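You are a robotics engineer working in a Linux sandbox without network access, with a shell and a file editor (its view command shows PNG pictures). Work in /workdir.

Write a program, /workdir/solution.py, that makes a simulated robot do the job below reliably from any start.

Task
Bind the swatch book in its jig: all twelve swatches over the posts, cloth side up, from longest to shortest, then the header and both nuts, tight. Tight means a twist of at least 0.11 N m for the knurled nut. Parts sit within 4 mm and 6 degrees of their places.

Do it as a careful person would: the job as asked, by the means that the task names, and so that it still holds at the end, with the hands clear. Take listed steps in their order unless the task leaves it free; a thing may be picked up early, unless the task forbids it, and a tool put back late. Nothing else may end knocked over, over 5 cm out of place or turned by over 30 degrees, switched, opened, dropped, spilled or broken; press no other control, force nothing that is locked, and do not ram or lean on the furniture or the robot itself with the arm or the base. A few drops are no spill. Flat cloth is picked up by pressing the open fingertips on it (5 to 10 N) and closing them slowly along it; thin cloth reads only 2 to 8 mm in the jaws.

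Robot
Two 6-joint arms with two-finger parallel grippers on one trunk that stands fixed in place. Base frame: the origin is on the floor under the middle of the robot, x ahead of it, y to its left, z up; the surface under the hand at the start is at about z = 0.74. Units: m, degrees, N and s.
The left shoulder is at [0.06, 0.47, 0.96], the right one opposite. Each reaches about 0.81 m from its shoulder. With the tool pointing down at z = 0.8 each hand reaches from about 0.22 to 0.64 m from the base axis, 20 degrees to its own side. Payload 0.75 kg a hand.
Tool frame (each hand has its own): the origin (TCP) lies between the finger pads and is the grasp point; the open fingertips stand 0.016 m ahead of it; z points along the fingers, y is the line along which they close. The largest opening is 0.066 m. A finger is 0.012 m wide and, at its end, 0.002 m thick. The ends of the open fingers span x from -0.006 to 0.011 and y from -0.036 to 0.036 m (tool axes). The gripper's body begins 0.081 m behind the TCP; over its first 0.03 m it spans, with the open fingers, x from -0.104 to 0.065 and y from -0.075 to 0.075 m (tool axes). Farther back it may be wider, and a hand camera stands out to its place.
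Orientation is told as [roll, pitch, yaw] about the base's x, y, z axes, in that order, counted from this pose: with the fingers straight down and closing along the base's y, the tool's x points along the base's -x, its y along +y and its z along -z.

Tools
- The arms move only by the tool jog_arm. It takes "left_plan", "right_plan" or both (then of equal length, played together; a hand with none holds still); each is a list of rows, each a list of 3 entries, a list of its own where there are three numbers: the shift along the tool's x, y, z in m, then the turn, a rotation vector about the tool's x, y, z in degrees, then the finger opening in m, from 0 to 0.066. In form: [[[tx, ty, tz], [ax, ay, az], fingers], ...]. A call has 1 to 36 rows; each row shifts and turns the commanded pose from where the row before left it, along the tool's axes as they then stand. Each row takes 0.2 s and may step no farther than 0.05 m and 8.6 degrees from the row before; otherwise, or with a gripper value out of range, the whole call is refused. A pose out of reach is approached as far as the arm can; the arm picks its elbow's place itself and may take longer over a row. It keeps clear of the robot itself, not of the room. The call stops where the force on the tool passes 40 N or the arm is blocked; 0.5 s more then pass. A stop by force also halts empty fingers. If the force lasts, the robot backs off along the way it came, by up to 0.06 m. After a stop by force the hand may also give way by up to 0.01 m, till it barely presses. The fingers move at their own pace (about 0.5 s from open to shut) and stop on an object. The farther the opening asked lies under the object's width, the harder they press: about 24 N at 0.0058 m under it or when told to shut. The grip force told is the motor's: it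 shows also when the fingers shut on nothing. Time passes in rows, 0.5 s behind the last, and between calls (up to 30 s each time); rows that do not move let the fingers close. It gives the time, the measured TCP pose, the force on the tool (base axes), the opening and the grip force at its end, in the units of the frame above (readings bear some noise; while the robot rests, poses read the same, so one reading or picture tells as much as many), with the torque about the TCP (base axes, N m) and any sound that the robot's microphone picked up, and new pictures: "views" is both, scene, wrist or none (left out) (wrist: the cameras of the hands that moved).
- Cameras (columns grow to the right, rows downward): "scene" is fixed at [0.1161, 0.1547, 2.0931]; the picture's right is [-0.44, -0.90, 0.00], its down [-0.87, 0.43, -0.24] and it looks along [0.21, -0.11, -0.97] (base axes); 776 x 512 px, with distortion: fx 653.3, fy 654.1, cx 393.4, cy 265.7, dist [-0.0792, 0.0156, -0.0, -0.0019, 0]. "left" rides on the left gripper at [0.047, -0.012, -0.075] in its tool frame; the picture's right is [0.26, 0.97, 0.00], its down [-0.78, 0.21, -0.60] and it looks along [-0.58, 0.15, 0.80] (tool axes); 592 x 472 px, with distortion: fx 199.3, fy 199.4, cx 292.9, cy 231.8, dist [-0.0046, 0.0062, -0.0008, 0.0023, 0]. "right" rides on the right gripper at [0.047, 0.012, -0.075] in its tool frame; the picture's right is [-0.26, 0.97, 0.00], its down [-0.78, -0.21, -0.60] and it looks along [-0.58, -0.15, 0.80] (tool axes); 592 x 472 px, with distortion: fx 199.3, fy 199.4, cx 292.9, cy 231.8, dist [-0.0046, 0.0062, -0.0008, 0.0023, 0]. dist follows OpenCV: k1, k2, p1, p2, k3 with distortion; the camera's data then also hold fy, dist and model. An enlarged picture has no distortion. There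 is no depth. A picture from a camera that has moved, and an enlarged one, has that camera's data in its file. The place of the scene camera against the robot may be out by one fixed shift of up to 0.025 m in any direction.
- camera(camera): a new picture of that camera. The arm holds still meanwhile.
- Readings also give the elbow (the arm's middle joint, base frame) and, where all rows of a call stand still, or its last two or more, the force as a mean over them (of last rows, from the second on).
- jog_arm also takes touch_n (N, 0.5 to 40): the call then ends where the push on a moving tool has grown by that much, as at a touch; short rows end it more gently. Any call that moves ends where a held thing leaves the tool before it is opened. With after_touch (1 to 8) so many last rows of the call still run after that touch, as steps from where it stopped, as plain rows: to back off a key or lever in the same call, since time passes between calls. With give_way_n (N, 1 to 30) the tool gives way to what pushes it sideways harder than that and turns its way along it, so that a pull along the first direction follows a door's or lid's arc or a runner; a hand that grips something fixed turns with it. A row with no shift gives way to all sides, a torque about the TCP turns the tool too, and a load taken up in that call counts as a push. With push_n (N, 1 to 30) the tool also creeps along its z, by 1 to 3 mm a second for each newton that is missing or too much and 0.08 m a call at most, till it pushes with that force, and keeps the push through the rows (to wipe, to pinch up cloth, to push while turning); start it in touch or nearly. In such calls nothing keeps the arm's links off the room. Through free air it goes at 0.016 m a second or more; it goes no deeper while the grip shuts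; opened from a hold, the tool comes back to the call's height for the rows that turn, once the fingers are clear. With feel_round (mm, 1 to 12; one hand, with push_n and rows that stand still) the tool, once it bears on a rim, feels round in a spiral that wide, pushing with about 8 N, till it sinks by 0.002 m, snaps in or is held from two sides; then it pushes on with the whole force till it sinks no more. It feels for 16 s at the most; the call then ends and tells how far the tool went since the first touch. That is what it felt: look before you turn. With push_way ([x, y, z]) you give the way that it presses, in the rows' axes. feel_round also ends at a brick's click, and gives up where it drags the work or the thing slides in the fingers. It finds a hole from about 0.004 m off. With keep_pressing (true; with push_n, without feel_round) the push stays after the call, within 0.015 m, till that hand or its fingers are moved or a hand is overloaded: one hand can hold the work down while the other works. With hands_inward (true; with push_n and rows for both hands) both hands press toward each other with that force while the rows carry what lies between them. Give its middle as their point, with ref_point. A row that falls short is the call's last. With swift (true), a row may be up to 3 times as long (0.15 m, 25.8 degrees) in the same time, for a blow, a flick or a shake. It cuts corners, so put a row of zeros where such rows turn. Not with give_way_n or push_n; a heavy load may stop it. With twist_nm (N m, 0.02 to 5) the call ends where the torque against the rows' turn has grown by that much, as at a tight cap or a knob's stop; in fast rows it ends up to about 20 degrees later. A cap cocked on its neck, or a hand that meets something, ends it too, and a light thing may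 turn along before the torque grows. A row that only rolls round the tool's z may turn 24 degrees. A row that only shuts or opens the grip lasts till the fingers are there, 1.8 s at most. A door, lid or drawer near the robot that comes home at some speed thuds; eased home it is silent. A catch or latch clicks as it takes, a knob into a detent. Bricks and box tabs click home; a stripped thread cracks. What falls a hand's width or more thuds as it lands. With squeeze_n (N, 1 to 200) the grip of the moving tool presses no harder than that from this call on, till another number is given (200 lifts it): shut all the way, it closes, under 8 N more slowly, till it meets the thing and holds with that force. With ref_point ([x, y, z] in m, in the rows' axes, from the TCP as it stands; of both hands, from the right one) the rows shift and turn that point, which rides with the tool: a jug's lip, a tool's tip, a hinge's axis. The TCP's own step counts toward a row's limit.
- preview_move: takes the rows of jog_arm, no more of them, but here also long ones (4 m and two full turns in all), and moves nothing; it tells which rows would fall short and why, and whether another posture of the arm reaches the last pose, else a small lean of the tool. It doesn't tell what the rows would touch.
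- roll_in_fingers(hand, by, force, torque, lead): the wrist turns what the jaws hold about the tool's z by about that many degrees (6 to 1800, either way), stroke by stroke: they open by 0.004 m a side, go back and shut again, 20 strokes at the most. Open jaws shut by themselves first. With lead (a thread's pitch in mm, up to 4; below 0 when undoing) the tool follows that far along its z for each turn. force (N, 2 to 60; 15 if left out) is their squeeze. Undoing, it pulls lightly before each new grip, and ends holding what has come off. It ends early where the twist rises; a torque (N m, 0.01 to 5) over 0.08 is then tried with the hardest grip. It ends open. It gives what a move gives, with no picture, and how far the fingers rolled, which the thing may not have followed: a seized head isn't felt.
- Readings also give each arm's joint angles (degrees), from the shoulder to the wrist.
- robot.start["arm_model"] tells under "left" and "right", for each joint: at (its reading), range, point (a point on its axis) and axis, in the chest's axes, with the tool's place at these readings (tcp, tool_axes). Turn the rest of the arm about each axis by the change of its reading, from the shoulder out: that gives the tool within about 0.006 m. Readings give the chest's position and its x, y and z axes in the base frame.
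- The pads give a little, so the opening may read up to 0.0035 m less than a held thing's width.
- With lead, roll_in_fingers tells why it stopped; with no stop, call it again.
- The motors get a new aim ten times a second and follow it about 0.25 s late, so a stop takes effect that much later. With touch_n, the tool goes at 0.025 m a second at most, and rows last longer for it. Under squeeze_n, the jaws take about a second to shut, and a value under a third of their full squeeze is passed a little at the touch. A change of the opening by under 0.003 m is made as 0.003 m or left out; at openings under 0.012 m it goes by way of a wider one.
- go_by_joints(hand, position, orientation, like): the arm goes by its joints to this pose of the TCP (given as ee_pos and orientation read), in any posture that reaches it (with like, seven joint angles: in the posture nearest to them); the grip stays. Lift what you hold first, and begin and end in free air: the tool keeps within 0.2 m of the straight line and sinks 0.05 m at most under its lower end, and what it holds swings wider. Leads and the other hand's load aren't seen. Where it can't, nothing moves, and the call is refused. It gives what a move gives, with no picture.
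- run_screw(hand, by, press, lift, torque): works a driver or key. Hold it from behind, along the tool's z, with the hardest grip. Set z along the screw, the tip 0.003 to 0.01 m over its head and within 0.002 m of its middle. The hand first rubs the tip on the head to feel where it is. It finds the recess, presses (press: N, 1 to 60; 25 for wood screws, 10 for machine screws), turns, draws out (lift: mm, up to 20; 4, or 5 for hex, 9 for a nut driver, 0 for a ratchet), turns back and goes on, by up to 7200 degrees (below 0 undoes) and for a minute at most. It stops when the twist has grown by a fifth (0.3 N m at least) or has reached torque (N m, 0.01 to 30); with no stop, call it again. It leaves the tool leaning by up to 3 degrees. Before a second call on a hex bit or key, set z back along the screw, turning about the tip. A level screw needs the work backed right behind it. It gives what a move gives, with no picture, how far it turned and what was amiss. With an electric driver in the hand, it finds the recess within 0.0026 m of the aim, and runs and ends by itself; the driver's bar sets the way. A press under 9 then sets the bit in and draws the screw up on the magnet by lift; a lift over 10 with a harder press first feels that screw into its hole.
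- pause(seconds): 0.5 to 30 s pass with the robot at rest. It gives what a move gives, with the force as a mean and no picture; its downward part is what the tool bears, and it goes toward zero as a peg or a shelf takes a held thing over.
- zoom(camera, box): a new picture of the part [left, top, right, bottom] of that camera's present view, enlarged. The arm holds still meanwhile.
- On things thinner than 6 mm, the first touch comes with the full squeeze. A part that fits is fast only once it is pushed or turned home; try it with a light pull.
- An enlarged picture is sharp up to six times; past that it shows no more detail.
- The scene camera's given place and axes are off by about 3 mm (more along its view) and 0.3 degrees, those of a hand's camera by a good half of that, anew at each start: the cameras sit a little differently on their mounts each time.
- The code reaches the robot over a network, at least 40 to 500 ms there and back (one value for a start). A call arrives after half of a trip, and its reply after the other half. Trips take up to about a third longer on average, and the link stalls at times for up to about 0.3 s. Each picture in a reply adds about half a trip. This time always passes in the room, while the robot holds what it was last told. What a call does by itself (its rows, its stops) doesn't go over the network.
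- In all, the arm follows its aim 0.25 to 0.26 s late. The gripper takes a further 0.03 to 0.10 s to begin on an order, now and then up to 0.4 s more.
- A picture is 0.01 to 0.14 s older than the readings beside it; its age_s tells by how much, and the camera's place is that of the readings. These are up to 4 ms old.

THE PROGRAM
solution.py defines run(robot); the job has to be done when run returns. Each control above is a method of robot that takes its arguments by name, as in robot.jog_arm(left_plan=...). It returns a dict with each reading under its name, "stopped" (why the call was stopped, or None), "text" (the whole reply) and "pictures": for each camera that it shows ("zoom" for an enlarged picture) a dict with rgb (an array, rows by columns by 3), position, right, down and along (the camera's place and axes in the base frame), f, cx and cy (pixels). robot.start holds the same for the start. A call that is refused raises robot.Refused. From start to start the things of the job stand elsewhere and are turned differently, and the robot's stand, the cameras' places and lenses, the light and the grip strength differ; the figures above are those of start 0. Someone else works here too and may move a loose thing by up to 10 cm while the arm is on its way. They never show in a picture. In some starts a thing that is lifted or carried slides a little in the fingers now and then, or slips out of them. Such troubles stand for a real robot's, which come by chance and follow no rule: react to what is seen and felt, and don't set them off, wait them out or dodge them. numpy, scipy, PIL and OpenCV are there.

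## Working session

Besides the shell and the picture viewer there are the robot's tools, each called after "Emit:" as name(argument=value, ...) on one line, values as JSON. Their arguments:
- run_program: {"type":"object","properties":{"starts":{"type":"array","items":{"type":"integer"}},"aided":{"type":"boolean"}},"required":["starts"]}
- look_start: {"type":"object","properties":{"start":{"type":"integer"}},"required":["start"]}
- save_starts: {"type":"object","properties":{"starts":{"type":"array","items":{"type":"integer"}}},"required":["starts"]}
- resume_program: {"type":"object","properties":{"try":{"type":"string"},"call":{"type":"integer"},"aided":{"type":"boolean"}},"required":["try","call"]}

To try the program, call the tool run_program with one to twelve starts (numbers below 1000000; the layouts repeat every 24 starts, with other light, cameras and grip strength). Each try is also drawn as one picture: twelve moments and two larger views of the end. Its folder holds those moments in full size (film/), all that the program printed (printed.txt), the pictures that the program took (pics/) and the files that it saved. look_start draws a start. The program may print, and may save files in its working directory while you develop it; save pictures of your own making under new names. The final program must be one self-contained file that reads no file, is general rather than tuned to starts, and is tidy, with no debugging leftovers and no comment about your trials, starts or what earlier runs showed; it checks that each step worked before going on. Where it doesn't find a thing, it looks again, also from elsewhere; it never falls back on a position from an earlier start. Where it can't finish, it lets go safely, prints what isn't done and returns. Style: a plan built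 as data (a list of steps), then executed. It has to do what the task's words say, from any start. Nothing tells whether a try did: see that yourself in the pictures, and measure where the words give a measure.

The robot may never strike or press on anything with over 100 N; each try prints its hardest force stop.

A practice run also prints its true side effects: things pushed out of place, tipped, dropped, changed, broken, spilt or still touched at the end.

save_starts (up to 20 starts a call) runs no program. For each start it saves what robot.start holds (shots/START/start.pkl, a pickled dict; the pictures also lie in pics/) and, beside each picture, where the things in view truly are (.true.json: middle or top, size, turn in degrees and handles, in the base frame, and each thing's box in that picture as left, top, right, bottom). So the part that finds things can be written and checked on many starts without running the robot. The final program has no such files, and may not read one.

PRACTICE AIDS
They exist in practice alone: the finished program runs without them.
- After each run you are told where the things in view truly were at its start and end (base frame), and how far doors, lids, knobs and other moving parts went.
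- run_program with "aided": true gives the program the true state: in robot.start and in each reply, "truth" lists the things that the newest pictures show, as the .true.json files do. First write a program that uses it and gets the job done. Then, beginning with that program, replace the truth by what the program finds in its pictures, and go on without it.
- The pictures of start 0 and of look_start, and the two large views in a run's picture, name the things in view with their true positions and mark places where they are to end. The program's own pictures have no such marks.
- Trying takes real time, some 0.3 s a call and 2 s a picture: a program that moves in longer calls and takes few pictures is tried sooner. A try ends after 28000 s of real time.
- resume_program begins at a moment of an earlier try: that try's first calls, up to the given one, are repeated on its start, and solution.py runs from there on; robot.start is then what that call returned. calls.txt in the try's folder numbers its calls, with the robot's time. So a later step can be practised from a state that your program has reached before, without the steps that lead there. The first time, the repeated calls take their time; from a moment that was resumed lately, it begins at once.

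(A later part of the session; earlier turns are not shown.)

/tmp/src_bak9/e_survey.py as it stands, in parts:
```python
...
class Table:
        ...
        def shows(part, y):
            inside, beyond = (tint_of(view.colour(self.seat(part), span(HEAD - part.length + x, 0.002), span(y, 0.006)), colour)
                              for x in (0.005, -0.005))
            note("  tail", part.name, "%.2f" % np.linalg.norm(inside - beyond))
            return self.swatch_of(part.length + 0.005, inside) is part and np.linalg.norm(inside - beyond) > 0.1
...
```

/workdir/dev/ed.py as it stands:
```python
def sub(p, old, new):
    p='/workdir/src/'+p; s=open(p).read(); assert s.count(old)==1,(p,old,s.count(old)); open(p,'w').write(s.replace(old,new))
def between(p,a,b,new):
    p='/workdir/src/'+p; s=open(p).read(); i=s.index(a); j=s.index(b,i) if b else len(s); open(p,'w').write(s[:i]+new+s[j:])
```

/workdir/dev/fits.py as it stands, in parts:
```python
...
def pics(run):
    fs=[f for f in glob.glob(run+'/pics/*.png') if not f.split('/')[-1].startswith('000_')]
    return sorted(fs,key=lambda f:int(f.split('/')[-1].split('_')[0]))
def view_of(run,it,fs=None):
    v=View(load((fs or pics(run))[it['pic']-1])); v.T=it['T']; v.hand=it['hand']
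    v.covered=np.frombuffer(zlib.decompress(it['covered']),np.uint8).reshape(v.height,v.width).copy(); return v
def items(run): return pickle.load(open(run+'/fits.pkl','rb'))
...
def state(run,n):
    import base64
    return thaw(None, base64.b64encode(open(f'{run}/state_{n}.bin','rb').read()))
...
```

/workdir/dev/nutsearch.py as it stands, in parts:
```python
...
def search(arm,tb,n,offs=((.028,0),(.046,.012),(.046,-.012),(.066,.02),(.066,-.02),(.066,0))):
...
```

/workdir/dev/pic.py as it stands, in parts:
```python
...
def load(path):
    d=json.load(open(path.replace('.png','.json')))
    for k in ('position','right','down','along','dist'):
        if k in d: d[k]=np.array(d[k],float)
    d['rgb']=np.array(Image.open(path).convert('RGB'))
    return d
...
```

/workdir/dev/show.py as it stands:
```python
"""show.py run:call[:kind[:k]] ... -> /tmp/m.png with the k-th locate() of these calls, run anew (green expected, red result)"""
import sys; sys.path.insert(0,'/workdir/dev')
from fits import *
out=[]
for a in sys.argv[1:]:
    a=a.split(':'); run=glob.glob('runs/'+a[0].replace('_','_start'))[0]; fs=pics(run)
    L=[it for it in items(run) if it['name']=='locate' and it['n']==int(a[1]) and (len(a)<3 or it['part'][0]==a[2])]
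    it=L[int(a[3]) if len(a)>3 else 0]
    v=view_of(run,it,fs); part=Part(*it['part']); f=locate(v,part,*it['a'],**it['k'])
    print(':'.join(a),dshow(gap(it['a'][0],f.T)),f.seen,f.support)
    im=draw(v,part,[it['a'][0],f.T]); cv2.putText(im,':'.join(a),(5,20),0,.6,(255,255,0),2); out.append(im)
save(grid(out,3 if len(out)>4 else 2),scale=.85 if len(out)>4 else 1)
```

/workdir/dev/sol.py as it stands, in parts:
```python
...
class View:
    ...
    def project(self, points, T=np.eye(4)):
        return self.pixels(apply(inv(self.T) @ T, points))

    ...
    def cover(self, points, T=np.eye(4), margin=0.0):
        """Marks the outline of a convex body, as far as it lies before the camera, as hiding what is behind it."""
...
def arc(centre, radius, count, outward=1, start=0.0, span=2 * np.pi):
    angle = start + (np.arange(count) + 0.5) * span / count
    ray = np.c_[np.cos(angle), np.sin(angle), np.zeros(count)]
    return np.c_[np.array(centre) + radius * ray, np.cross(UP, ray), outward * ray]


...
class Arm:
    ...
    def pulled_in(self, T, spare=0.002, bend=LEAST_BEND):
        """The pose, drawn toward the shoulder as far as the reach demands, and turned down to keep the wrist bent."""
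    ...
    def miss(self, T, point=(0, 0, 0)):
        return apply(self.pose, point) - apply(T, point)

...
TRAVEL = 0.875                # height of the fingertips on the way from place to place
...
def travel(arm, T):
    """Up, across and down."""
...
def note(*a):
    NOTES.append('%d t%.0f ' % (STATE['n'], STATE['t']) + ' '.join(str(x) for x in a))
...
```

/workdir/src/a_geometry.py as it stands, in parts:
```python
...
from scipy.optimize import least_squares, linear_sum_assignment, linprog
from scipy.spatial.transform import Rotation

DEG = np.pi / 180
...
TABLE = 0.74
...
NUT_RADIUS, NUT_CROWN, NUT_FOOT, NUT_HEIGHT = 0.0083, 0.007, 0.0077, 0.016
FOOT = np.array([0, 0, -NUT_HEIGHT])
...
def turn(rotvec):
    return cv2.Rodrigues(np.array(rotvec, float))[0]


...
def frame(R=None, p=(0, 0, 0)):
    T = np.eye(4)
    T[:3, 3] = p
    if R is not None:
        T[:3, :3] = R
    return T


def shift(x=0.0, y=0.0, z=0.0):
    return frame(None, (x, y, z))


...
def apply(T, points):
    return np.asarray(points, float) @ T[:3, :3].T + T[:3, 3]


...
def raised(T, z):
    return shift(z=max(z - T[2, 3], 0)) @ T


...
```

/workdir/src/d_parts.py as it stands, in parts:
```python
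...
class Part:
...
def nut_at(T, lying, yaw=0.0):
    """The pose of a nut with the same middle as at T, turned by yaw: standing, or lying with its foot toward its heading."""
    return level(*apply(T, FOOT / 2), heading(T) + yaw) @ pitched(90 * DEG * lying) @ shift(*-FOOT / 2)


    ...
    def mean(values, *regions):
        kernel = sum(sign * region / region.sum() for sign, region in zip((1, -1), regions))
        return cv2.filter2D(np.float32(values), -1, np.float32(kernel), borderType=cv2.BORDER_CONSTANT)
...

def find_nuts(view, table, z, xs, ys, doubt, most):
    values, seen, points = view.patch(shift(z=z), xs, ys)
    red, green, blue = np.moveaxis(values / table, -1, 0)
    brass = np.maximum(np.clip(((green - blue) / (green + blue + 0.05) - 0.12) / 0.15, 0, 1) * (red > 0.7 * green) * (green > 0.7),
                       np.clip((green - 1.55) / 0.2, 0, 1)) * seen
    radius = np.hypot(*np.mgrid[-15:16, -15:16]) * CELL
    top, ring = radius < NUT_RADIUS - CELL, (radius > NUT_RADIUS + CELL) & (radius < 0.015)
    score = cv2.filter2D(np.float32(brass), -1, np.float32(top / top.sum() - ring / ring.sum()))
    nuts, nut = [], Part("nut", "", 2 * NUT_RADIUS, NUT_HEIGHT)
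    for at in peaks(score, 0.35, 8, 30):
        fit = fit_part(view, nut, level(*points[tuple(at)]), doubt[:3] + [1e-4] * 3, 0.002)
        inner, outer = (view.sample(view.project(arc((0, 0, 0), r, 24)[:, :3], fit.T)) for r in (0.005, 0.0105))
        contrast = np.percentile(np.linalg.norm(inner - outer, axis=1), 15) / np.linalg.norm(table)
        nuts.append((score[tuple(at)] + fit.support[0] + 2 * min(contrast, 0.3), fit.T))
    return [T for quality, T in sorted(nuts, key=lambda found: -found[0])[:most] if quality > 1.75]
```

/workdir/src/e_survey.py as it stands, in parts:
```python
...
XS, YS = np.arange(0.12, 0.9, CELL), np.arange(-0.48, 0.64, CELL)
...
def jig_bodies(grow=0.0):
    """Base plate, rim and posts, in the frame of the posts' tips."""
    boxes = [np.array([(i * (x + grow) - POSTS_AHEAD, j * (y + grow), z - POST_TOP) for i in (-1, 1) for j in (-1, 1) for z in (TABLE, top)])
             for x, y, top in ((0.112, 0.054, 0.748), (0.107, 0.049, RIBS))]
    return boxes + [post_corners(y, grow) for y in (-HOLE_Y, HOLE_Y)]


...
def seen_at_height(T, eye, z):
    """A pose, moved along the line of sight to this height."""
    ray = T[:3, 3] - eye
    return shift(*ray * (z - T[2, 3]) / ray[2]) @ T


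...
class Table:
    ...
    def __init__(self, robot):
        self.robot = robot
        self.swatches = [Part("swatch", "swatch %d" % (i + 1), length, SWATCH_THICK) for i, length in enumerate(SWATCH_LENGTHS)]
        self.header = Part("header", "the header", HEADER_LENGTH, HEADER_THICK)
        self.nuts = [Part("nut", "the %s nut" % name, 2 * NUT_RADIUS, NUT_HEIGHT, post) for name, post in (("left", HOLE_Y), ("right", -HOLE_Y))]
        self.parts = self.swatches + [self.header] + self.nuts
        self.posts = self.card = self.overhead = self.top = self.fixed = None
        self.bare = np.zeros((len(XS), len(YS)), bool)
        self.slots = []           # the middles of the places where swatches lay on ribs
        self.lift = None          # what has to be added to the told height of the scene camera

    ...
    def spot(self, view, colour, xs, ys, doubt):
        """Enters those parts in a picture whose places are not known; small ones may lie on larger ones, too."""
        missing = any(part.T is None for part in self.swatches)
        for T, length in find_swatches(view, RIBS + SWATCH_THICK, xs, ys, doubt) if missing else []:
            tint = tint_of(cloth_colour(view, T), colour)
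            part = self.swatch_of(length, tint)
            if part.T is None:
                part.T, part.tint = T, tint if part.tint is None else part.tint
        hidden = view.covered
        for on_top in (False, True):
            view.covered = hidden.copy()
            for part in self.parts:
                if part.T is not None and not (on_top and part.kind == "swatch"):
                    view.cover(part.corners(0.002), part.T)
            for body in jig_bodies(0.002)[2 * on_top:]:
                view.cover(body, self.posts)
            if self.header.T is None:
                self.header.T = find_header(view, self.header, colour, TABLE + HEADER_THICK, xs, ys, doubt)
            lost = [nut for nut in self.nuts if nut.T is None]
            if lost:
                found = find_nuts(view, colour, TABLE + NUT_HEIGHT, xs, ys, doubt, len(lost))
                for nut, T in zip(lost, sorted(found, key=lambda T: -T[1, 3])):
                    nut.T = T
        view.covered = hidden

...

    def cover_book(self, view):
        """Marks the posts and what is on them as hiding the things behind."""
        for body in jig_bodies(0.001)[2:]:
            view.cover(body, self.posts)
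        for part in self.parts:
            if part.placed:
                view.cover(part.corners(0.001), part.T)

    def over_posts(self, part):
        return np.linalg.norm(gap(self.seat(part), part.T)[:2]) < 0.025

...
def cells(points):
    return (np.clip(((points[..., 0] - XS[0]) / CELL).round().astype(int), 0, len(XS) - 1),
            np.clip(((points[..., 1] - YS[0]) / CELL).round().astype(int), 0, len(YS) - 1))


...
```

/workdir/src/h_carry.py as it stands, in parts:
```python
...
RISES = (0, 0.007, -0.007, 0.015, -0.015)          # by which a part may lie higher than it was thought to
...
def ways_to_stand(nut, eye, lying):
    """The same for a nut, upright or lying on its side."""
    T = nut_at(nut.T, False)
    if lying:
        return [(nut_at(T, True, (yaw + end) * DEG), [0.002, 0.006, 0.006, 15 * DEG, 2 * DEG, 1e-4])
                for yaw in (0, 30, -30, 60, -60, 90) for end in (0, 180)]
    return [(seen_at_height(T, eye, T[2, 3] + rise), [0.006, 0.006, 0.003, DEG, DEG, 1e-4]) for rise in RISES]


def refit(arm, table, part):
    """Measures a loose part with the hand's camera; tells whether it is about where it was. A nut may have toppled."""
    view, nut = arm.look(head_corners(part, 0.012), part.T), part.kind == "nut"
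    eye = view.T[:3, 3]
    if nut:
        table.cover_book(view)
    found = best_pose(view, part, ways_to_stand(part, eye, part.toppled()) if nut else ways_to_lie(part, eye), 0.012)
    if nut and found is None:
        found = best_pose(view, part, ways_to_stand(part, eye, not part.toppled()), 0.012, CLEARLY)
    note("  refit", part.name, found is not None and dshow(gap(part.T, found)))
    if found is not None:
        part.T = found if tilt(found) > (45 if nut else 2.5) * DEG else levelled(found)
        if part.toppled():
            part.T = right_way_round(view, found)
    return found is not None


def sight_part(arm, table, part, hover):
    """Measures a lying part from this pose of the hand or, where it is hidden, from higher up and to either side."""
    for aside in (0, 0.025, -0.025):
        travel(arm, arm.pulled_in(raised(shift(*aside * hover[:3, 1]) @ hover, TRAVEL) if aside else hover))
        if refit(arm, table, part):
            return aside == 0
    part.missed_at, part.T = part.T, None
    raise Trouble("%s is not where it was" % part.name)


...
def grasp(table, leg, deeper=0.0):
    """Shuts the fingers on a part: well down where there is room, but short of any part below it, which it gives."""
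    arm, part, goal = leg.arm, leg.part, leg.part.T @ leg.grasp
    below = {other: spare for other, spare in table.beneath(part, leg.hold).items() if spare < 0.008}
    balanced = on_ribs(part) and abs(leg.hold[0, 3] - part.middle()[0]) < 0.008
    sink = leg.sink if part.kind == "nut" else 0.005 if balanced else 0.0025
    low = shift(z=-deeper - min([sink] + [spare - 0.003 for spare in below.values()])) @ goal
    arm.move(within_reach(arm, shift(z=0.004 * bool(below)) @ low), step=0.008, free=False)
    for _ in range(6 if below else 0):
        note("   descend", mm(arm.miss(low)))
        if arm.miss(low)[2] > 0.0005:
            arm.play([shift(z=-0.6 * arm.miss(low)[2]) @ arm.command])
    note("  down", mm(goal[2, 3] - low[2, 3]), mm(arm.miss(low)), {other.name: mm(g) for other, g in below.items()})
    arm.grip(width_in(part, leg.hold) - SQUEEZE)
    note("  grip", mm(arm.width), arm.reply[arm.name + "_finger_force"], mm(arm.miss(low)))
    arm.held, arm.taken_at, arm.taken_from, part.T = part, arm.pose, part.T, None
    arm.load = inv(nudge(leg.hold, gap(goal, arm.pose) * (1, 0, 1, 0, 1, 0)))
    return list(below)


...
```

```bash
cd /workdir && cat dev/t_all.py dev/t_resume.py dev/t_drop.py dev/build.sh dev/final.py; ls dev; ls runs | tail -30; df -h /workdir | tail -1
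```

```text
_Job, _attempt, _run = Job, attempt, run
def attempt(job, step, *a):
    if step.what.startswith(('screw', 'put swatch 1 ', 'put the header', 'tighten')): freeze(job.arms, job.table)
    ok = _attempt(job, step, *a); dump(); return ok
def run(robot):
    try: _run(Spy(robot))
    finally: dump(); print('calls', STATE['n'], 'time', STATE['t'])

FIRST = 'screw the left nut down'
def run(robot):
    robot = Spy(robot); arms, table = thaw(robot, BLOB)
    job = Job.__new__(Job); job.arms, job.table, job.upset, job.stack_seen = arms, table, False, True
    job.working = min(arms, key=lambda a: np.linalg.norm(a.pose[:2, 3] - table.posts[:2, 3]))
    plan = make_plan(job); plan = plan[[s.what for s in plan].index(FIRST):]
    try:
        for step in plan[:2]:
            ok = attempt(job, step); dump()
            if not ok: print('FAILED', step.what); break
        job.upset = False; attempt(job, Step('clear', job.withdraw)); robot.camera(camera='scene')
    finally: dump(); print('calls', STATE['n'], 'time', STATE['t'])

import random
class Dropper(Spy):
    left = None; arm = None
    def jog_arm(s, **k):
        call = Spy.__getattr__(s, 'jog_arm'); arm = s.arm
        if s.left is None or arm.held is None or arm.name + '_plan' not in k: s.left = None if arm is None or arm.held is None else s.left; return call(**k)
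        rows = k[arm.name + '_plan']
        if s.left >= len(rows): s.left -= len(rows); return call(**k)
        rows = [list(r) for r in rows[:s.left + 2]]
        for r in rows[s.left:]: r[2] = min(arm.width + 0.009, OPEN)
        s.left = None
        r = dict(call(**{arm.name + '_plan': rows})); r['stopped'] = 'forced drop'
        note('DROP', arm.held.name, mm(r[arm.name + '_ee_pos'])); STATE['drops'] = STATE.get('drops', 0) + 1
        return r
_take, _attempt = take, attempt
DROPPED = []; RNG2 = random.Random(5)
def take(table, leg):
    robot = leg.arm.robot; robot.left = None
    if not _take(table, leg): return False
    if leg.part.kind != 'nut' and DROPPED.count(leg.part) < 1 and RNG.random() < 0.45:
        DROPPED.append(leg.part); robot.arm, robot.left = leg.arm, RNG.randrange(0, 32) + RNG2.choice([0, 0, 0, 12])
    return True
_afresh = Job.start_afresh
def afresh(job):
    _afresh(job)
    tr = job.table.robot.truth or []
    if DROPPED:
        part = DROPPED[-1]
        for t in tr:
            if abs(max(t['size'][:2]) - max(part.length, WIDTH)) < 0.002: note('LIES', t['name'], t['centre'], t['yaw'], t['tilt'], t['foot_top_z'], '| SEEN', None if part.T is None else (mm(apply(part.T, part.middle())), round(heading(part.T) / DEG), round(tilt(part.T) / DEG)))
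Job.start_afresh = afresh
def run(robot):
    global RNG
    RNG = random.Random(int(robot.start['pictures']['scene']['rgb'].sum()))
    robot = Dropper(robot)
    try:
        job = Job(robot)
        for step in [s for s in make_plan(job) if 'nut' not in s.what]:
            if step.what.startswith('put'): freeze(job.arms, job.table)
            ok = attempt(job, step); dump()
            if not ok and step.vital: print('FAILED', step.what); break
        job.upset = False; attempt(job, Step('clear', job.withdraw)); robot.camera(camera='scene')
    finally: dump(); print('calls', STATE['n'], 'time', STATE['t'], 'drops', STATE.get('drops'))
#!/bin/bash
# usage: build.sh [test file] [state file] -> solution.py
cd /workdir; cat src/*.py > solution.py
if [ -n "$1" ]; then cat dev/dbg.py "$1" >> solution.py; fi
if [ -n "$2" ]; then echo "BLOB = '$(base64 -w0 $2)'" >> solution.py; fi
cat src/*.py dev/dbg.py > dev/sol.py
python3 -m py_compile solution.py
"""final.py -> solution.py: the sources without the debugging statements"""
import ast, glob, re
text=''.join(open(f).read() for f in sorted(glob.glob('/workdir/src/*.py')))
lines=text.split('\n'); drop=set()
for node in ast.walk(ast.parse(text)):
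    if isinstance(node,ast.Expr) and isinstance(node.value,ast.Call) and getattr(node.value.func,'id','')=='note':
        drop|=set(range(node.lineno-1,node.end_lineno))
text='\n'.join(l for i,l in enumerate(lines) if i not in drop and not l.endswith('# debug'))
text=re.sub(r'\n{4,}','\n\n\n',text).rstrip()+'\n'
assert not re.search(r'\bnote\(|TRUE_NUT|traceback|\bmm\(|dshow|\bshow\(',text)
compile(text,'solution.py','exec')
open('/workdir/solution.py','w').write(text); print(text.count('\n'),'lines')
ba.py
build.sh
calfit.py
dbg.py
ed.py
final.py
fits.py
jdata.py
jl.py
judge.py
kin.py
lag.py
lib0.py
mont.py
nutdet.py
nutopt.py
nutsearch.py
ov.py
overheads.py
pic.py
refits.py
replay.py
resurvey.py
s0.bin
s3.bin
show.py
sol.py
synth.py
synth_lying.py
t_all.py
t_cal.py
t_drop.py
t_nut.py
t_nut2.py
t_nut3.py
t_nutdrop.py
t_pick.py
t_probe.py
t_resume.py
t_shape.py
t_survey.py
tables.py
vis.py
039_start142
039_start143
039_start144
039_start145
039_start146
039_start147
040_start148
040_start149
040_start150
040_start151
040_start153
040_start154
040_start159
040_start161
040_start167
040_start177
040_start191
040_start215
041_start216
041_start217
041_start218
041_start219
041_start225
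041_start226
041_start233
041_start237
041_start238
041_start239
041_start249
041_start250
/dev/vda        252G   14G   68G  17% /
```

```bash
cd /workdir && python3 dev/show.py 041_226:56:nut:0 041_226:60:nut:0 041_226:72:nut:0 041_226:72:nut:14; grep -n "nut\|!!!!" runs/041_start250/notes.txt | grep -v "    fit" | head -60; cat dev/t_nutdrop.py; cat dev/dbg.py
```

```text
041_226:56:nut:0 [-1.   0.6  0.3] [ 0.5  0.2 -0. ] [0.17 0.29] [1.   0.88]
041_226:60:nut:0 [-0.6  1.  -0.1] [-0.  0. -0.] [0.54 0.  ] [0. 0.]
041_226:72:nut:0 [-2.8 -0.2 -0. ] [-0.2 -0.  -0. ] [0.04 0.5 ] [0.   0.93]
041_226:72:nut:14 [ 2.7  4.3 -0.7] [-34.9  -0.8  -0. ] [0.92 0.5 ] [0.95 0.86]
27:54 t80 == LEG the left nut left cost 17.3 lean 48 [628.9  91.7 756. ] yaw 0.0 tilt [ 0. -0.] STOP [696. 320. 756.] yaw -60.0 tilt [0. 0.]
33:56 t94   refit the left nut [-4.1 -0.4  2.6] [ 0.1  1.1 -0. ]
37:58 t96   refit the left nut [ 8.7 -1.1 -5.3] [-0.8 -0.6  0. ]
43:63 t104 !!!! Stopped('stopped in row 9 (left hand): the held thing left the tool; the commanded pose is now the measured one')
44:75 t114   moved the left nut True [244.  102.8 756. ] yaw 0.0 tilt [0. 0.]
722:551 t756 !!!! Stopped('stopped in row 1 (left hand): the force on the tool passed its limit at 40 N (the readings are from after the stop); the commanded pose is now the measured one')
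723:563 t765   moved the left nut True [630.  169.1 756. ] yaw -0.0 tilt [ 0. -0.]
803:585 t804 ==== STEP screw the left nut down 0
804:585 t804 == LEG the left nut left cost 0.5 lean 33 [630.  169.1 756. ] yaw -0.0 tilt [ 0. -0.] 
814:587 t809   refit the left nut [ 7.1  3.7 -7.6] [ -99.8  -42.6 -100.3]
816:587 t809 == LEG the left nut left cost 0.1 lean 90 [637.1 172.8 748.3] yaw -133.8 tilt [39.7 41.3] STOP [568. 168. 748.] yaw -90.0 tilt [-0.  57.3]
818:589 t813   refit the left nut [ 0.3 -0.2 -0.2] [-0.8 -0.5 -0. ]
821:591 t815   refit the left nut [ 0.3 -0.6  0.3] [1.3 0.9 0. ]
839:595 t818 !!!! Trouble('the left nut is not to be seen in the fingers')
859:605 t832   refit the left nut [-0.1  3.2 -1.4] [-0.8 -0.3  0. ]
861:615 t840 ==== STEP screw the left nut down 1
862:615 t840 == LEG the left nut left cost 0.1 lean 90 [638.  170.1 748.8] yaw -134.1 tilt [39.9 41.1] STOP [568. 168. 748.] yaw -90.0 tilt [-0.  57.3]
864:617 t850   refit the left nut [ 0.  -0.   0.2] [1.6 0.7 0. ]
867:619 t851   refit the left nut [ 0.8 -1.1 -0.4] [-1.1 -0.2  0. ]
885:623 t855 !!!! Trouble('the left nut is not to be seen in the fingers')
901:640 t874   moved the left nut True [632.3 165.4 756. ] yaw -0.0 tilt [-0.  0.]
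902:640 t874 ==== STEP screw the left nut down 2
903:640 t874 == LEG the left nut left cost 0.5 lean 33 [632.3 165.4 756. ] yaw -0.0 tilt [-0.  0.] 
913:642 t884   refit the left nut [ 5.7  4.2 -7.4] [-99.3 -43.  -99.9]
915:642 t884 == LEG the left nut left cost 0.1 lean 90 [638.  169.7 748.5] yaw -133.2 tilt [39.2 41.8] STOP [568. 168. 748.] yaw -90.0 tilt [-0.  57.3]
917:644 t888   refit the left nut [ 0.3 -0.4 -0.1] [-0.7 -0.2 -0. ]
920:646 t890   refit the left nut [-0.6 -0.1  0.1] [0.8 0.6 0. ]
929:651 t895 !!!! Stopped('stopped in row 4 (left hand): the held thing left the tool; the commanded pose is now the measured one')
930:663 t904   moved the left nut True [634.5 164.8 756. ] yaw 0.0 tilt [ 0. -0.]
931:663 t904 ==== STEP screw the left nut down 3
932:663 t904 == LEG the left nut left cost 0.5 lean 33 [634.5 164.8 756. ] yaw 0.0 tilt [ 0. -0.] 
934:665 t915   refit the left nut [-3.2  1.2  2.9] [-0.4 -1.6 -0. ]
940:667 t916   refit the left nut [ 3.2 -1.2 -3.3] [-2.4 -2.  -0. ]
1250:721 t1030 !!!! Trouble('the left nut did not go onto its post')
1270:731 t1044   refit the left nut [3.  0.6 2.9] [ 0.3 -1.7 -0. ]
1271:741 t1052 ==== STEP screw the left nut down 4
1272:741 t1052 == LEG the left nut left cost 0.5 lean 33 [640.1 165.8 758.6] yaw 0.0 tilt [ 0. -0.] 
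1274:743 t1062   refit the left nut [-3.2  1.2  1.4] [-0.1 -1.1 -0. ]
1280:745 t1063   refit the left nut [-0.5  0.1 -1. ] [-0.1 -0.6  0. ]
1283:748 t1067 !!!! Trouble('the left nut is not in the fingers')
1284:758 t1075   moved the left nut True [671.6 143.7 756. ] yaw 0.0 tilt [ 0. -0.]
1285:758 t1075 ==== STEP tighten the left nut 0
1286:758 t1075 == LEG the left nut left cost 0.9 lean 36 [671.6 143.7 756. ] yaw 0.0 tilt [ 0. -0.] 
1292:760 t1085   refit the left nut [-0.3  0.3 -0.6] [-3.1 -2.1 -0. ]
1298:762 t1087   refit the left nut [ 0.8 -0.5 -0.7] [-2.3 -0.7 -0. ]
1386:780 t1121 !!!! Trouble('the left nut is not to be seen in the fingers')
1409:789 t1133   refit the left nut [-1.4  1.5  1. ] [-1.2 -3.2 -0. ]
1410:799 t1142 ==== STEP tighten the left nut 1
1411:799 t1142 == LEG the left nut left cost 0.8 lean 36 [671.2 144.4 755.7] yaw 0.0 tilt [ 0. -0.] 
1417:801 t1152   refit the left nut [-0.2  0.4 -0.2] [-2.8 -2.  -0. ]
1419:803 t1154   refit the left nut [-3.   1.2  1.4] [-0.4 -1.1  0. ]
1766:863 t1275 !!!! Trouble('the left nut did not go onto its post')
1788:871 t1286   refit the left nut [-21.4   9.6   2.6] [ 0.4 -1.1 -0. ]
1789:881 t1294 ==== STEP tighten the left nut 2
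1790:881 t1294 == LEG the left nut left cost 0.5 lean 33 [648.8 156.5 759.5] yaw 0.0 tilt [ 0. -0.] 
1792:883 t1305   refit the left nut [-0.   0.4 -2.3] [-1.9 -3.1 -0. ]
1798:885 t1307   refit the left nut [ 1.6 -0.5 -2. ] [-2.5 -1.3 -0. ]
1972:943 t1415 !!!! Trouble('the left nut did not go onto its post')
1990:951 t1426   refit the left nut [-1.3  0.3  3.8] [ 0.4 -1.5  0. ]
1991:961 t1435 ==== STEP tighten the left nut 3

def run(robot):
    robot = Spy(robot)
    try:
        job = Job(robot); table = job.table
        for step in make_plan(job)[:5]: attempt(job, step)
        freeze(job.arms, table)
        def nuts(): 
            robot.camera(camera='scene'); return [t for t in robot.truth if 'nut' in t['name']]
        job.use(None); tr = nuts()
        off = np.mean([n.T[:2, 3] for n in table.nuts], axis=0) - np.mean([t['centre'][:2] for t in tr], axis=0)
        for k, nut in enumerate(table.nuts):
            leg = route(job.arms, table, nut); arm = job.use(leg.arm)
            take(table, leg)
            goal = nut.T[:2, 3] - (0.015, 0)
            T = shift(*goal, 0.835) @ pointing(np.arccos(-leg.hold[2, 2]) + 62 * DEG, arm.azimuth(nut.T) + (0.5 - k) * arm.side * 0.6)
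            arm.move(arm.pulled_in(raised(arm.pose, TRAVEL)), raised(T, TRAVEL), T)
            arm.held = None; arm.grip(0.03); robot.pause(seconds=2)
            job.use(None); tr = nuts(); note('DROP', mm(goal - off), [(t['centre'], t['yaw'], t['tilt']) for t in tr])
            table.survey(); note('FOUND', [None if n.T is None else mm(n.T[:2, 3] - off) for n in table.nuts])
        for t in tr:
            if t['tilt'] > 30:
                p = np.r_[t['centre'][:2] + off, t['centre'][2]]
                arm = job.use(min(job.arms, key=lambda a: np.linalg.norm(a.points[1, :2] - p[:2]))); arm.opening = OPEN
                for yaw in (-135, -90, -45, 0, 45, 90, 135, 170):
                    try:
                        travel(arm, arm.pulled_in(shift(*p + 0.045 * UP) @ frame(turn((0, 0, arm.azimuth(shift(*p)))) @ turn((0, -20 * DEG, 0))) @ pointing(0, yaw * DEG)))
                        v = arm.look(table.nuts[0].corners(0.014), shift(*p + 0.008 * UP)); locate(v, table.nuts[0], shift(*p + 0.008 * UP), [0.006] * 3 + [DEG] * 3, 0.012)
                        note('LOOK', yaw, t['centre'], t['yaw'], t['tilt'])
                    except Trouble as e: note('no', yaw, e)
        job.use(None)
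    finally: dump()
    print('\n'.join(n for n in NOTES if 'DROP' in n or 'FOUND' in n))
# ---- development only
import pickle, traceback
np.set_printoptions(precision=4, suppress=True, linewidth=200)
LOG = []; STATE = {'n': 0, 't': 0, 'pics': 0}; FITS = []
NOTES = []
class Spy:
    def __init__(s, robot):
        s._r = robot; s.start = robot.start; s.Refused = robot.Refused; s.truth = robot.start.get('truth')
    def __getattr__(s, name):
        def call(**k):
            r = getattr(s._r, name)(**k); STATE['n'] += 1; STATE['t'] = r.get('time', STATE['t'])
            LOG.append((STATE['n'], name, k, {a: (b if a != 'pictures' else {c: {x: y for x, y in p.items() if x != 'rgb'} for c, p in b.items()}) for a, b in r.items()}))
            STATE['pics'] += len(r.get('pictures') or {})
            if r.get('truth'): s.truth = r['truth']
            if 'heard' in r.get('text', '') or 'sound' in r.get('text', ''): note('SOUND', [l for l in r['text'].split('\n') if 'heard' in l or 'sound' in l])
            return r
        return call
def note(*a):
    NOTES.append('%d t%.0f ' % (STATE['n'], STATE['t']) + ' '.join(str(x) for x in a))
def dump(**more):
    pickle.dump(LOG, open('log.pkl', 'wb')); open('notes.txt', 'w').write('\n'.join(NOTES) + '\n')
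    pickle.dump(FITS, open('fits.pkl', 'wb'))
    if more: pickle.dump(more, open('more.pkl', 'wb'))
def mm(v): return np.round(np.array(v) * 1000, 1)
def show(T): return '%s yaw %.1f tilt %s' % (mm(T[:3, 3]), heading(T) / DEG, np.round(T[:2, 2] / DEG, 1))
def dshow(d): return '%s %s' % (mm(d[:3]), np.round(np.array(d[3:]) / DEG, 1))
def freeze(arms, table):
    import zlib
    A = [{k: v for k, v in a.__dict__.items() if k not in ('robot', 'reply', 'lens', 'held')} for a in arms]
    B = {k: v for k, v in table.__dict__.items() if k not in ('robot', 'swatches', 'header', 'nuts', 'parts', 'overhead')}
    L = [{k: v for k, v in a.lens.__dict__.items() if k not in ('img',)} for a in arms]
    held = [table.parts.index(a.held) if a.held else None for a in arms]
    open('state_%d.bin' % STATE['n'], 'wb').write(zlib.compress(pickle.dumps((A, B, L, held, [p.__dict__ for p in table.parts]))))
def thaw(robot, blob):
    import zlib, base64
    A, B, L, held, P = pickle.loads(zlib.decompress(base64.b64decode(blob)))
    table = Table(robot); table.__dict__.update(B); arms = []
    for p, d in zip(table.parts, P): p.__dict__.update(d)
    for a, l, h in zip(A, L, held):
        arm = Arm.__new__(Arm); arm.__dict__.update(a); arm.robot = robot
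        arm.lens = View.__new__(View); arm.lens.__dict__.update(l); arm.held = None if h is None else table.parts[h]; arms.append(arm)
    return arms, table

def _record(name):
    import zlib
    inner = globals()[name]
    def wrapped(view, part, *a, **k):
        item = dict(n=STATE['n'], pic=STATE['pics'], name=name, T=view.T.copy(), covered=zlib.compress(view.covered.tobytes()), hand=getattr(view, 'hand', None),
                    part=(part.kind, part.name, part.length, part.thick) if isinstance(part, Part) else part, a=a, k=k)
        r = inner(view, part, *a, **k); item['result'] = r.T if isinstance(r, Fit) else r; FITS.append(item)
        return r
    globals()[name] = wrapped
for _n in ('locate', 'fit_posts'):
    if _n in globals(): _record(_n)

def TRUE_NUT(arm):
    L = [t for t in (getattr(arm.robot, 'truth', None) or []) if t['name'].startswith('knurled')]
    L = sorted(L, key=lambda t: np.hypot(t['centre'][0] - arm.pose[0, 3] - .011, t['centre'][1] - arm.pose[1, 3] - .005))
    return (L[0]['centre'], L[0]['yaw'], L[0]['tilt']) if L else ''
```

View /tmp/m.png

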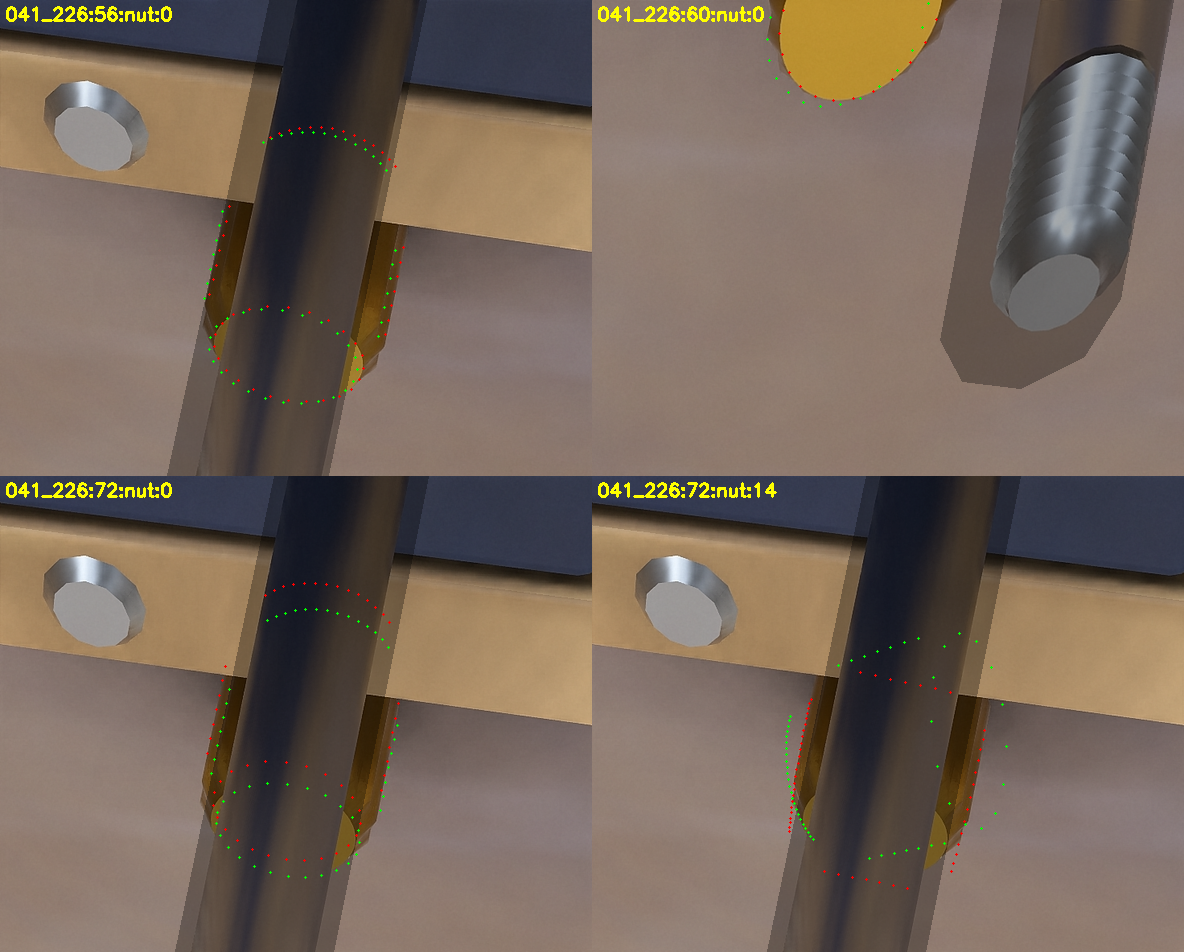

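```bash
cd /workdir && cp -r src /tmp/src_bak11 && cat > /tmp/gf.py <<'E'
import glob,pickle,re,numpy as np
rows=[]
for run in sorted(glob.glob('/workdir/runs/0[34]*_start*')):
    if int(run.split('/')[-1][:3])<38: continue
    try: L={n:(name,k,r) for n,name,k,r in pickle.load(open(run+'/log.pkl','rb'))}
    except Exception: continue
    leg=None
    for l in open(run+'/notes.txt'):
        if '== LEG' in l: leg=l
        if '  down ' in l and leg:
            n=int(l.split()[0]); arm='left' if ' left cost' in leg else 'right'
            m=re.search(r'down (\S+) \[(.*?)\]',l); miss=[float(x) for x in m.group(2).split()]
            z=float(re.search(r'\[(.*?)\]',leg).group(1).split()[2])
            kind='header' if 'header' in leg else 'nut' if 'nut' in leg else 'swatch'
            if n+1 not in L: continue
            f0=L[n][2][arm+'_force']; f1=L[n+1][2][arm+'_force']
            under=z-{'header':10,'nut':16,'swatch':5}[kind]
            rows.append((kind,under<745,float(m.group(1)),miss[2],f0[2],f1[2],np.linalg.norm(f1),bool(L[n+1][2]['stopped']),run[-12:],n,re.search(r'lean (\S+)',leg).group(1)))
for kind in('header','swatch','nut'):
  for tb in (True,False):
    R=[r for r in rows if r[0]==kind and r[1]==tb]
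    if not R: continue
    print(kind,'table' if tb else 'above',len(R))
    for name,i in(('miss',3),('f0z',4),('f1z',5),('|f1|',6)): print('   ',name,np.percentile([r[i] for r in R],[0,10,50,90,98,100]).round(1))
    for r in sorted(R,key=lambda r:-r[6])[:5]: print('     ',r[2:])
E
python3 /tmp/gf.py
```

```text
header table 62
    miss [2.4 2.7 3.2 3.8 4.1 4.2]
    f0z [ 4.6  6.9 10.1 15.6 22.  25.9]
    f1z [ 1.6  5.2 10.5 16.  18.  23.1]
    |f1| [ 2.5  8.7 14.  18.5 21.  24.3]
      (2.5, 3.0, 22.6, 23.1, np.float64(24.31686657445815), False, '041_start250', 570, '25')
      (2.5, 3.5, 13.8, 13.9, np.float64(21.02498513673672), False, '040_start153', 642, '25')
      (2.5, 3.9, 18.0, 16.6, np.float64(20.868397159341203), False, '040_start148', 447, '15')
      (2.5, 2.9, 4.6, 5.6, np.float64(19.2171798139061), False, '041_start233', 75, '25')
      (2.5, 2.6, 17.4, 16.1, np.float64(19.01709757034443), False, '039_start147', 501, '15')
swatch table 109
    miss [2.1 2.6 3.  3.5 3.8 3.9]
    f0z [ 3.2  5.4  8.8 12.  14.2 18.6]
    f1z [ 2.9  5.9  8.7 11.  14.3 15.5]
    |f1| [ 4.4  8.7 12.4 16.8 18.2 18.7]
      (2.5, 3.1, 8.3, 10.2, np.float64(18.687964041061292), False, '041_start239', 319, '15')
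      (2.5, 2.9, 8.9, 9.8, np.float64(18.650737250843463), False, '039_start137', 420, '15')
      (2.5, 3.9, 11.2, 10.6, np.float64(18.281684823888636), False, '040_start154', 322, '20')
      (2.5, 3.3, 13.0, 15.5, np.float64(17.75556250869006), False, '039_start142', 155, '15')
      (2.5, 2.4, 10.1, 8.3, np.float64(17.63689315043894), False, '040_start161', 374, '10')
swatch above 649
    miss [-3.5 -1.1  0.2  2.4  5.3  6. ]
    f0z [ 1.2  2.5  3.4  5.2  9.8 13.8]
    f1z [ 0.1  1.9  3.3  6.1  9.5 14.3]
    |f1| [ 1.3  2.9  5.9 12.3 16.  20.4]
      (2.5, 2.1, 5.0, 3.4, np.float64(20.39901958428395), False, '041_start238', 59, '35')
      (5.0, 5.5, 10.6, 9.8, np.float64(18.907670401189037), False, '041_start217', 388, '5')
      (2.5, 2.9, 7.8, 5.8, np.float64(18.887032588524857), False, '040_start161', 427, '35')
      (5.0, -0.8, 4.4, 4.3, np.float64(18.32539221954062), False, '038_start131', 119, '25')
      (2.5, 2.3, 4.5, 4.3, np.float64(18.003888468883606), False, '039_start135', 369, '30')
nut table 151
    miss [-2.5 -1.2  0.1  2.2  3.9  5.4]
    f0z [2.  2.8 4.  5.8 7.1 8. ]
    f1z [0.9 2.4 3.6 4.9 6.  9.4]
    |f1| [ 1.4  4.   8.5 14.3 17.3 19.1]
      (3.5, -0.0, 4.1, 3.0, np.float64(19.06829829848484), False, '038_start129', 576, '36')
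      (3.5, 0.1, 4.9, 4.4, np.float64(18.7949461292125), False, '040_start154', 743, '45')
      (0.0, -0.4, 2.6, 2.4, np.float64(18.4921605011421), False, '039_start139', 557, '15')
      (3.5, 1.7, 3.9, 4.0, np.float64(17.277152543170995), False, '039_start147', 522, '33')
      (0.0, -0.9, 5.5, 5.1, np.float64(17.12950670626565), False, '039_start146', 616, '51')
```

```bash
cd /workdir && cat > /tmp/e1.py <<'E'
from ed import *
sub('a_geometry.py','from scipy.spatial.transform','from scipy.spatial import ConvexHull\nfrom scipy.spatial.transform')
between('e_survey.py','    def cover_book(','    def over_posts(','''    def cover_book(self, view, place):
        """Marks the jig, its posts and what is on them as hiding a nut at this place, unless they lie behind it."""
        bodies = [apply(self.posts, body) for body in jig_bodies(0.0015)[1:]]
        for corners in bodies + [apply(part.T, part.corners(0.001)) for part in self.parts if part.placed]:
            faces = ConvexHull(corners).equations
            if not np.any((faces @ np.r_[place, 1] > 0.006) & (faces @ view.T[:, 3] > 0)):
                view.cover(corners)

''')
sub('h_carry.py','''    return [(seen_at_height(T, eye, T[2, 3] + rise), [0.006, 0.006, 0.003, DEG, DEG, 1e-4]) for rise in RISES]
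''','''    return [(seen_at_height(T, eye, z), [0.006, 0.006, 0.003, DEG, DEG, 1e-4])
            for z in T[2, 3] + np.array(RISES) if z >= min(T[2, 3], TABLE + NUT_HEIGHT - 0.003)]
''')
sub('h_carry.py','''        table.cover_book(view)
''','''        table.cover_book(view, apply(part.T, FOOT / 2))
        note("  shown", view.shows(view.project(arc((0, 0, 0), NUT_CROWN, 24)[:, :3], nut_at(part.T, False))).mean().round(2))
        if view.shows(view.project(arc((0, 0, 0), NUT_CROWN, 24)[:, :3], nut_at(part.T, False))).mean() < 0.7:
            return False
''')
between('h_carry.py','    for aside in (0, 0.025, -0.025):','    part.missed_at, part.T = part.T, None','''    steep = raised(hover @ frame(turn((0, max(-np.arcsin(hover[2, 0]) - 20 * DEG, 0), 0))), TRAVEL)
    for T in [hover] + [shift(*aside * hover[:3, 1]) @ steep for aside in (0.035, -0.035)]:
        travel(arm, arm.pulled_in(T))
        if refit(arm, table, part):
            return T is hover
''')
sub('h_carry.py','sink = leg.sink if part.kind == "nut" else 0.005 if balanced else 0.0025','sink = {"nut": leg.sink, "header": 0.0005, "swatch": 0.005 if balanced else 0.0025}[part.kind]')
sub('d_parts.py','def find_nuts(view, table, z, xs, ys, doubt, most):\n','def find_nuts(view, table, z, xs, ys, doubt):\n    """Poses of what look like nuts, the likeliest first."""\n')
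sub('d_parts.py','key=lambda found: -found[0])[:most] if','key=lambda found: -found[0]) if')
sub('e_survey.py','''                found = find_nuts(view, colour, TABLE + NUT_HEIGHT, xs, ys, doubt, len(lost))
                for nut, T in zip(lost, sorted(found, key=lambda T: -T[1, 3])):
''','''                found = [T for T in find_nuts(view, colour, TABLE + NUT_HEIGHT, xs, ys, doubt) if self.top[cells(T[:3, 3])]]
                for nut, T in zip(lost, sorted(found[:len(lost)], key=lambda T: -T[1, 3])):
''')
sub('e_survey.py','''        self.posts = self.card = self.overhead = self.top = self.fixed = None
        self.bare = np.zeros((len(XS), len(YS)), bool)
''','''        self.posts = self.card = self.overhead = self.fixed = None
        self.top, self.bare = np.ones((len(XS), len(YS)), bool), np.zeros((len(XS), len(YS)), bool)
''')
E
PYTHONPATH=dev python3 /tmp/e1.py && dev/build.sh dev/t_all.py && cat dev/ed.py && cat > /tmp/rf.py <<'E'
# replay all nut refits: how much of the rim shows with the new cover
import sys; sys.path.insert(0,'/workdir/dev')
from fits import *
import re
for run in sorted(glob.glob('runs/04[01]_start*')):
    st=sorted(glob.glob(run+'/state_*.bin'),key=lambda f:int(f.split('_')[-1][:-4]))
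    if not st: continue
    ns=[int(f.split('_')[-1][:-4]) for f in st]
    calls=[(int(l.split()[0]),l.strip()) for l in open(run+'/notes.txt') if 'refit the' in l and 'nut' in l]
    its=items(run); fs=pics(run); out=[]
    for n,l in calls:
        it=[i for i in its if i['n']==n and i['name']=='locate'][0]
        k=max([m for m in ns if m<=n],default=ns[0]); arms,tb=state(run,k)
        v=view_of(run,it,fs); T=it['a'][0]
        old=v.shows(v.project(arc((0,0,0),NUT_CROWN,24)[:,:3],nut_at(T,False))).mean()
        tb.cover_book(v,apply(T,FOOT/2))
        new=v.shows(v.project(arc((0,0,0),NUT_CROWN,24)[:,:3],nut_at(T,False))).mean()
        out.append('%d:%.2f/%.2f%s'%(n,old,new,'F' if 'False' in l else ''))
    print(run,' '.join(out))
E
python3 /tmp/rf.py
```

```text
def sub(p, old, new):
    p='/workdir/src/'+p; s=open(p).read(); assert s.count(old)==1,(p,old,s.count(old)); open(p,'w').write(s.replace(old,new))
def between(p,a,b,new):
    p='/workdir/src/'+p; s=open(p).read(); i=s.index(a); j=s.index(b,i) if b else len(s); open(p,'w').write(s[:i]+new+s[j:])
runs/040_start148 465:1.00/1.00 467:1.00/1.00 622:1.00/1.00F 624:1.00/1.00F 626:0.79/0.79F 638:1.00/1.00 640:1.00/1.00 652:1.00/1.00 654:1.00/1.00 656:1.00/1.00
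runs/040_start149 438:1.00/1.00 440:1.00/1.00 604:1.00/1.00 606:1.00/1.00
runs/040_start150 56:1.00/1.00 58:1.00/1.00 70:1.00/1.00 521:1.00/1.00 523:1.00/1.00 679:1.00/1.00 681:1.00/1.00 693:1.00/1.00 696:1.00/1.00 698:1.00/1.00
runs/040_start151 455:1.00/1.00 457:1.00/1.00 620:1.00/1.00 622:1.00/1.00
runs/040_start153 56:1.00/1.00 58:1.00/1.00 70:1.00/1.00 663:1.00/1.00 665:1.00/1.00 875:1.00/1.00 877:1.00/1.00
runs/040_start154 56:0.25/0.21 740:1.00/1.00 742:1.00/1.00 754:1.00/1.00 757:1.00/1.00 759:1.00/1.00
runs/040_start159 56:1.00/1.00 58:1.00/1.00 70:1.00/1.00 509:1.00/1.00 511:1.00/1.00 676:1.00/1.00 678:1.00/1.00
runs/040_start161 56:1.00/1.00 58:1.00/1.00 70:1.00/1.00 573:1.00/1.00 575:1.00/1.00 735:1.00/1.00 737:1.00/1.00
runs/040_start167 56:1.00/1.00 58:1.00/1.00 70:1.00/1.00 520:1.00/1.00 522:1.00/1.00 690:1.00/1.00 692:1.00/1.00
runs/040_start177 56:1.00/1.00 58:1.00/1.00 70:1.00/1.00
runs/040_start191 56:1.00/1.00 58:1.00/1.00 70:1.00/1.00 587:1.00/1.00 589:1.00/1.00 765:1.00/1.00 767:1.00/1.00
runs/040_start215 56:1.00/1.00 58:1.00/1.00 70:1.00/1.00 691:1.00/1.00 693:1.00/1.00 880:1.00/1.00 882:1.00/1.00
runs/041_start216 56:1.00/1.00 58:1.00/1.00 70:1.00/1.00 434:1.00/1.00 436:1.00/1.00 640:1.00/1.00 642:1.00/1.00
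runs/041_start217 496:1.00/1.00 498:1.00/1.00 670:1.00/1.00 672:1.00/1.00F 674:1.00/1.00
runs/041_start218 483:1.00/1.00 485:1.00/1.00 656:1.00/1.00 658:1.00/1.00 670:1.00/1.00 672:1.00/1.00 674:1.00/1.00
runs/041_start219 507:1.00/1.00 509:1.00/1.00 685:1.00/1.00 687:1.00/1.00 699:1.00/1.00 702:1.00/1.00 704:1.00/1.00
runs/041_start225 56:1.00/1.00 58:1.00/1.00 70:1.00/1.00 552:1.00/1.00 554:1.00/1.00 721:1.00/1.00 723:1.00/1.00
runs/041_start226 56:0.12/0.00F 58:0.00/0.00F 60:0.58/0.58F 72:0.08/0.00 728:1.00/1.00 730:1.00/1.00 742:1.00/1.00 745:1.00/1.00 747:1.00/1.00 945:1.00/0.00F 947:1.00/0.00F 949:1.00/0.00F 980:1.00/0.00F 982:1.00/0.00F 984:1.00/0.00F 1015:1.00/0.00F 1017:0.92/0.00F 1019:0.92/0.00F
runs/041_start233 56:1.00/1.00 58:1.00/1.00 70:1.00/1.00 554:1.00/1.00 556:1.00/1.00 720:1.00/1.00 722:1.00/1.00
runs/041_start237 56:0.00/0.00F 58:1.00/1.00 61:0.00/0.00F 63:0.00/0.00F 65:1.00/1.00 78:1.00/1.00 538:1.00/1.00 540:1.00/1.00 713:1.00/1.00F 715:1.00/1.00F 717:0.75/0.75F 729:1.00/1.00 731:1.00/1.00 745:1.00/1.00 748:1.00/1.00 750:1.00/1.00
runs/041_start238 514:1.00/1.00 516:1.00/1.00 529:1.00/1.00 531:1.00/1.00 533:1.00/1.00 706:1.00/1.00 708:1.00/1.00 720:1.00/1.00 723:1.00/1.00 725:1.00/1.00
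runs/041_start239 56:1.00/1.00 58:1.00/1.00 70:1.00/1.00 580:1.00/1.00 582:1.00/1.00 764:1.00/1.00 766:1.00/1.00
runs/041_start249 56:1.00/1.00 58:1.00/1.00 70:1.00/1.00 526:1.00/1.00 528:1.00/1.00 721:1.00/1.00 723:1.00/1.00
runs/041_start250 56:0.58/0.58 58:0.42/0.38 587:1.00/1.00 589:1.00/1.00 591:1.00/1.00 605:1.00/1.00 617:1.00/1.00 619:1.00/1.00 642:1.00/1.00 644:1.00/1.00 646:1.00/1.00 665:1.00/1.00 667:1.00/1.00 731:1.00/1.00 743:1.00/1.00 745:1.00/1.00 760:1.00/1.00 762:1.00/1.00 789:1.00/1.00 801:1.00/1.00 803:1.00/1.00 871:1.00/1.00 883:1.00/1.00 885:1.00/1.00 951:1.00/1.00 963:1.00/1.00 965:1.00/1.00 1032:1.00/1.00 1044:1.00/1.00 1046:1.00/1.00 1113:1.00/1.00 1125:1.00/1.00 1127:1.00/1.00 1141:1.00/1.00 1144:1.00/1.00 1146:1.00/1.00 1371:1.00/1.00 1373:1.00/1.00 1438:1.00/1.00 1450:1.00/1.00 1452:1.00/1.00 1467:1.00/1.00 1469:1.00/1.00 1482:1.00/1.00 1484:1.00/1.00 1486:1.00/1.00 1567:1.00/1.00 1569:1.00/1.00
```

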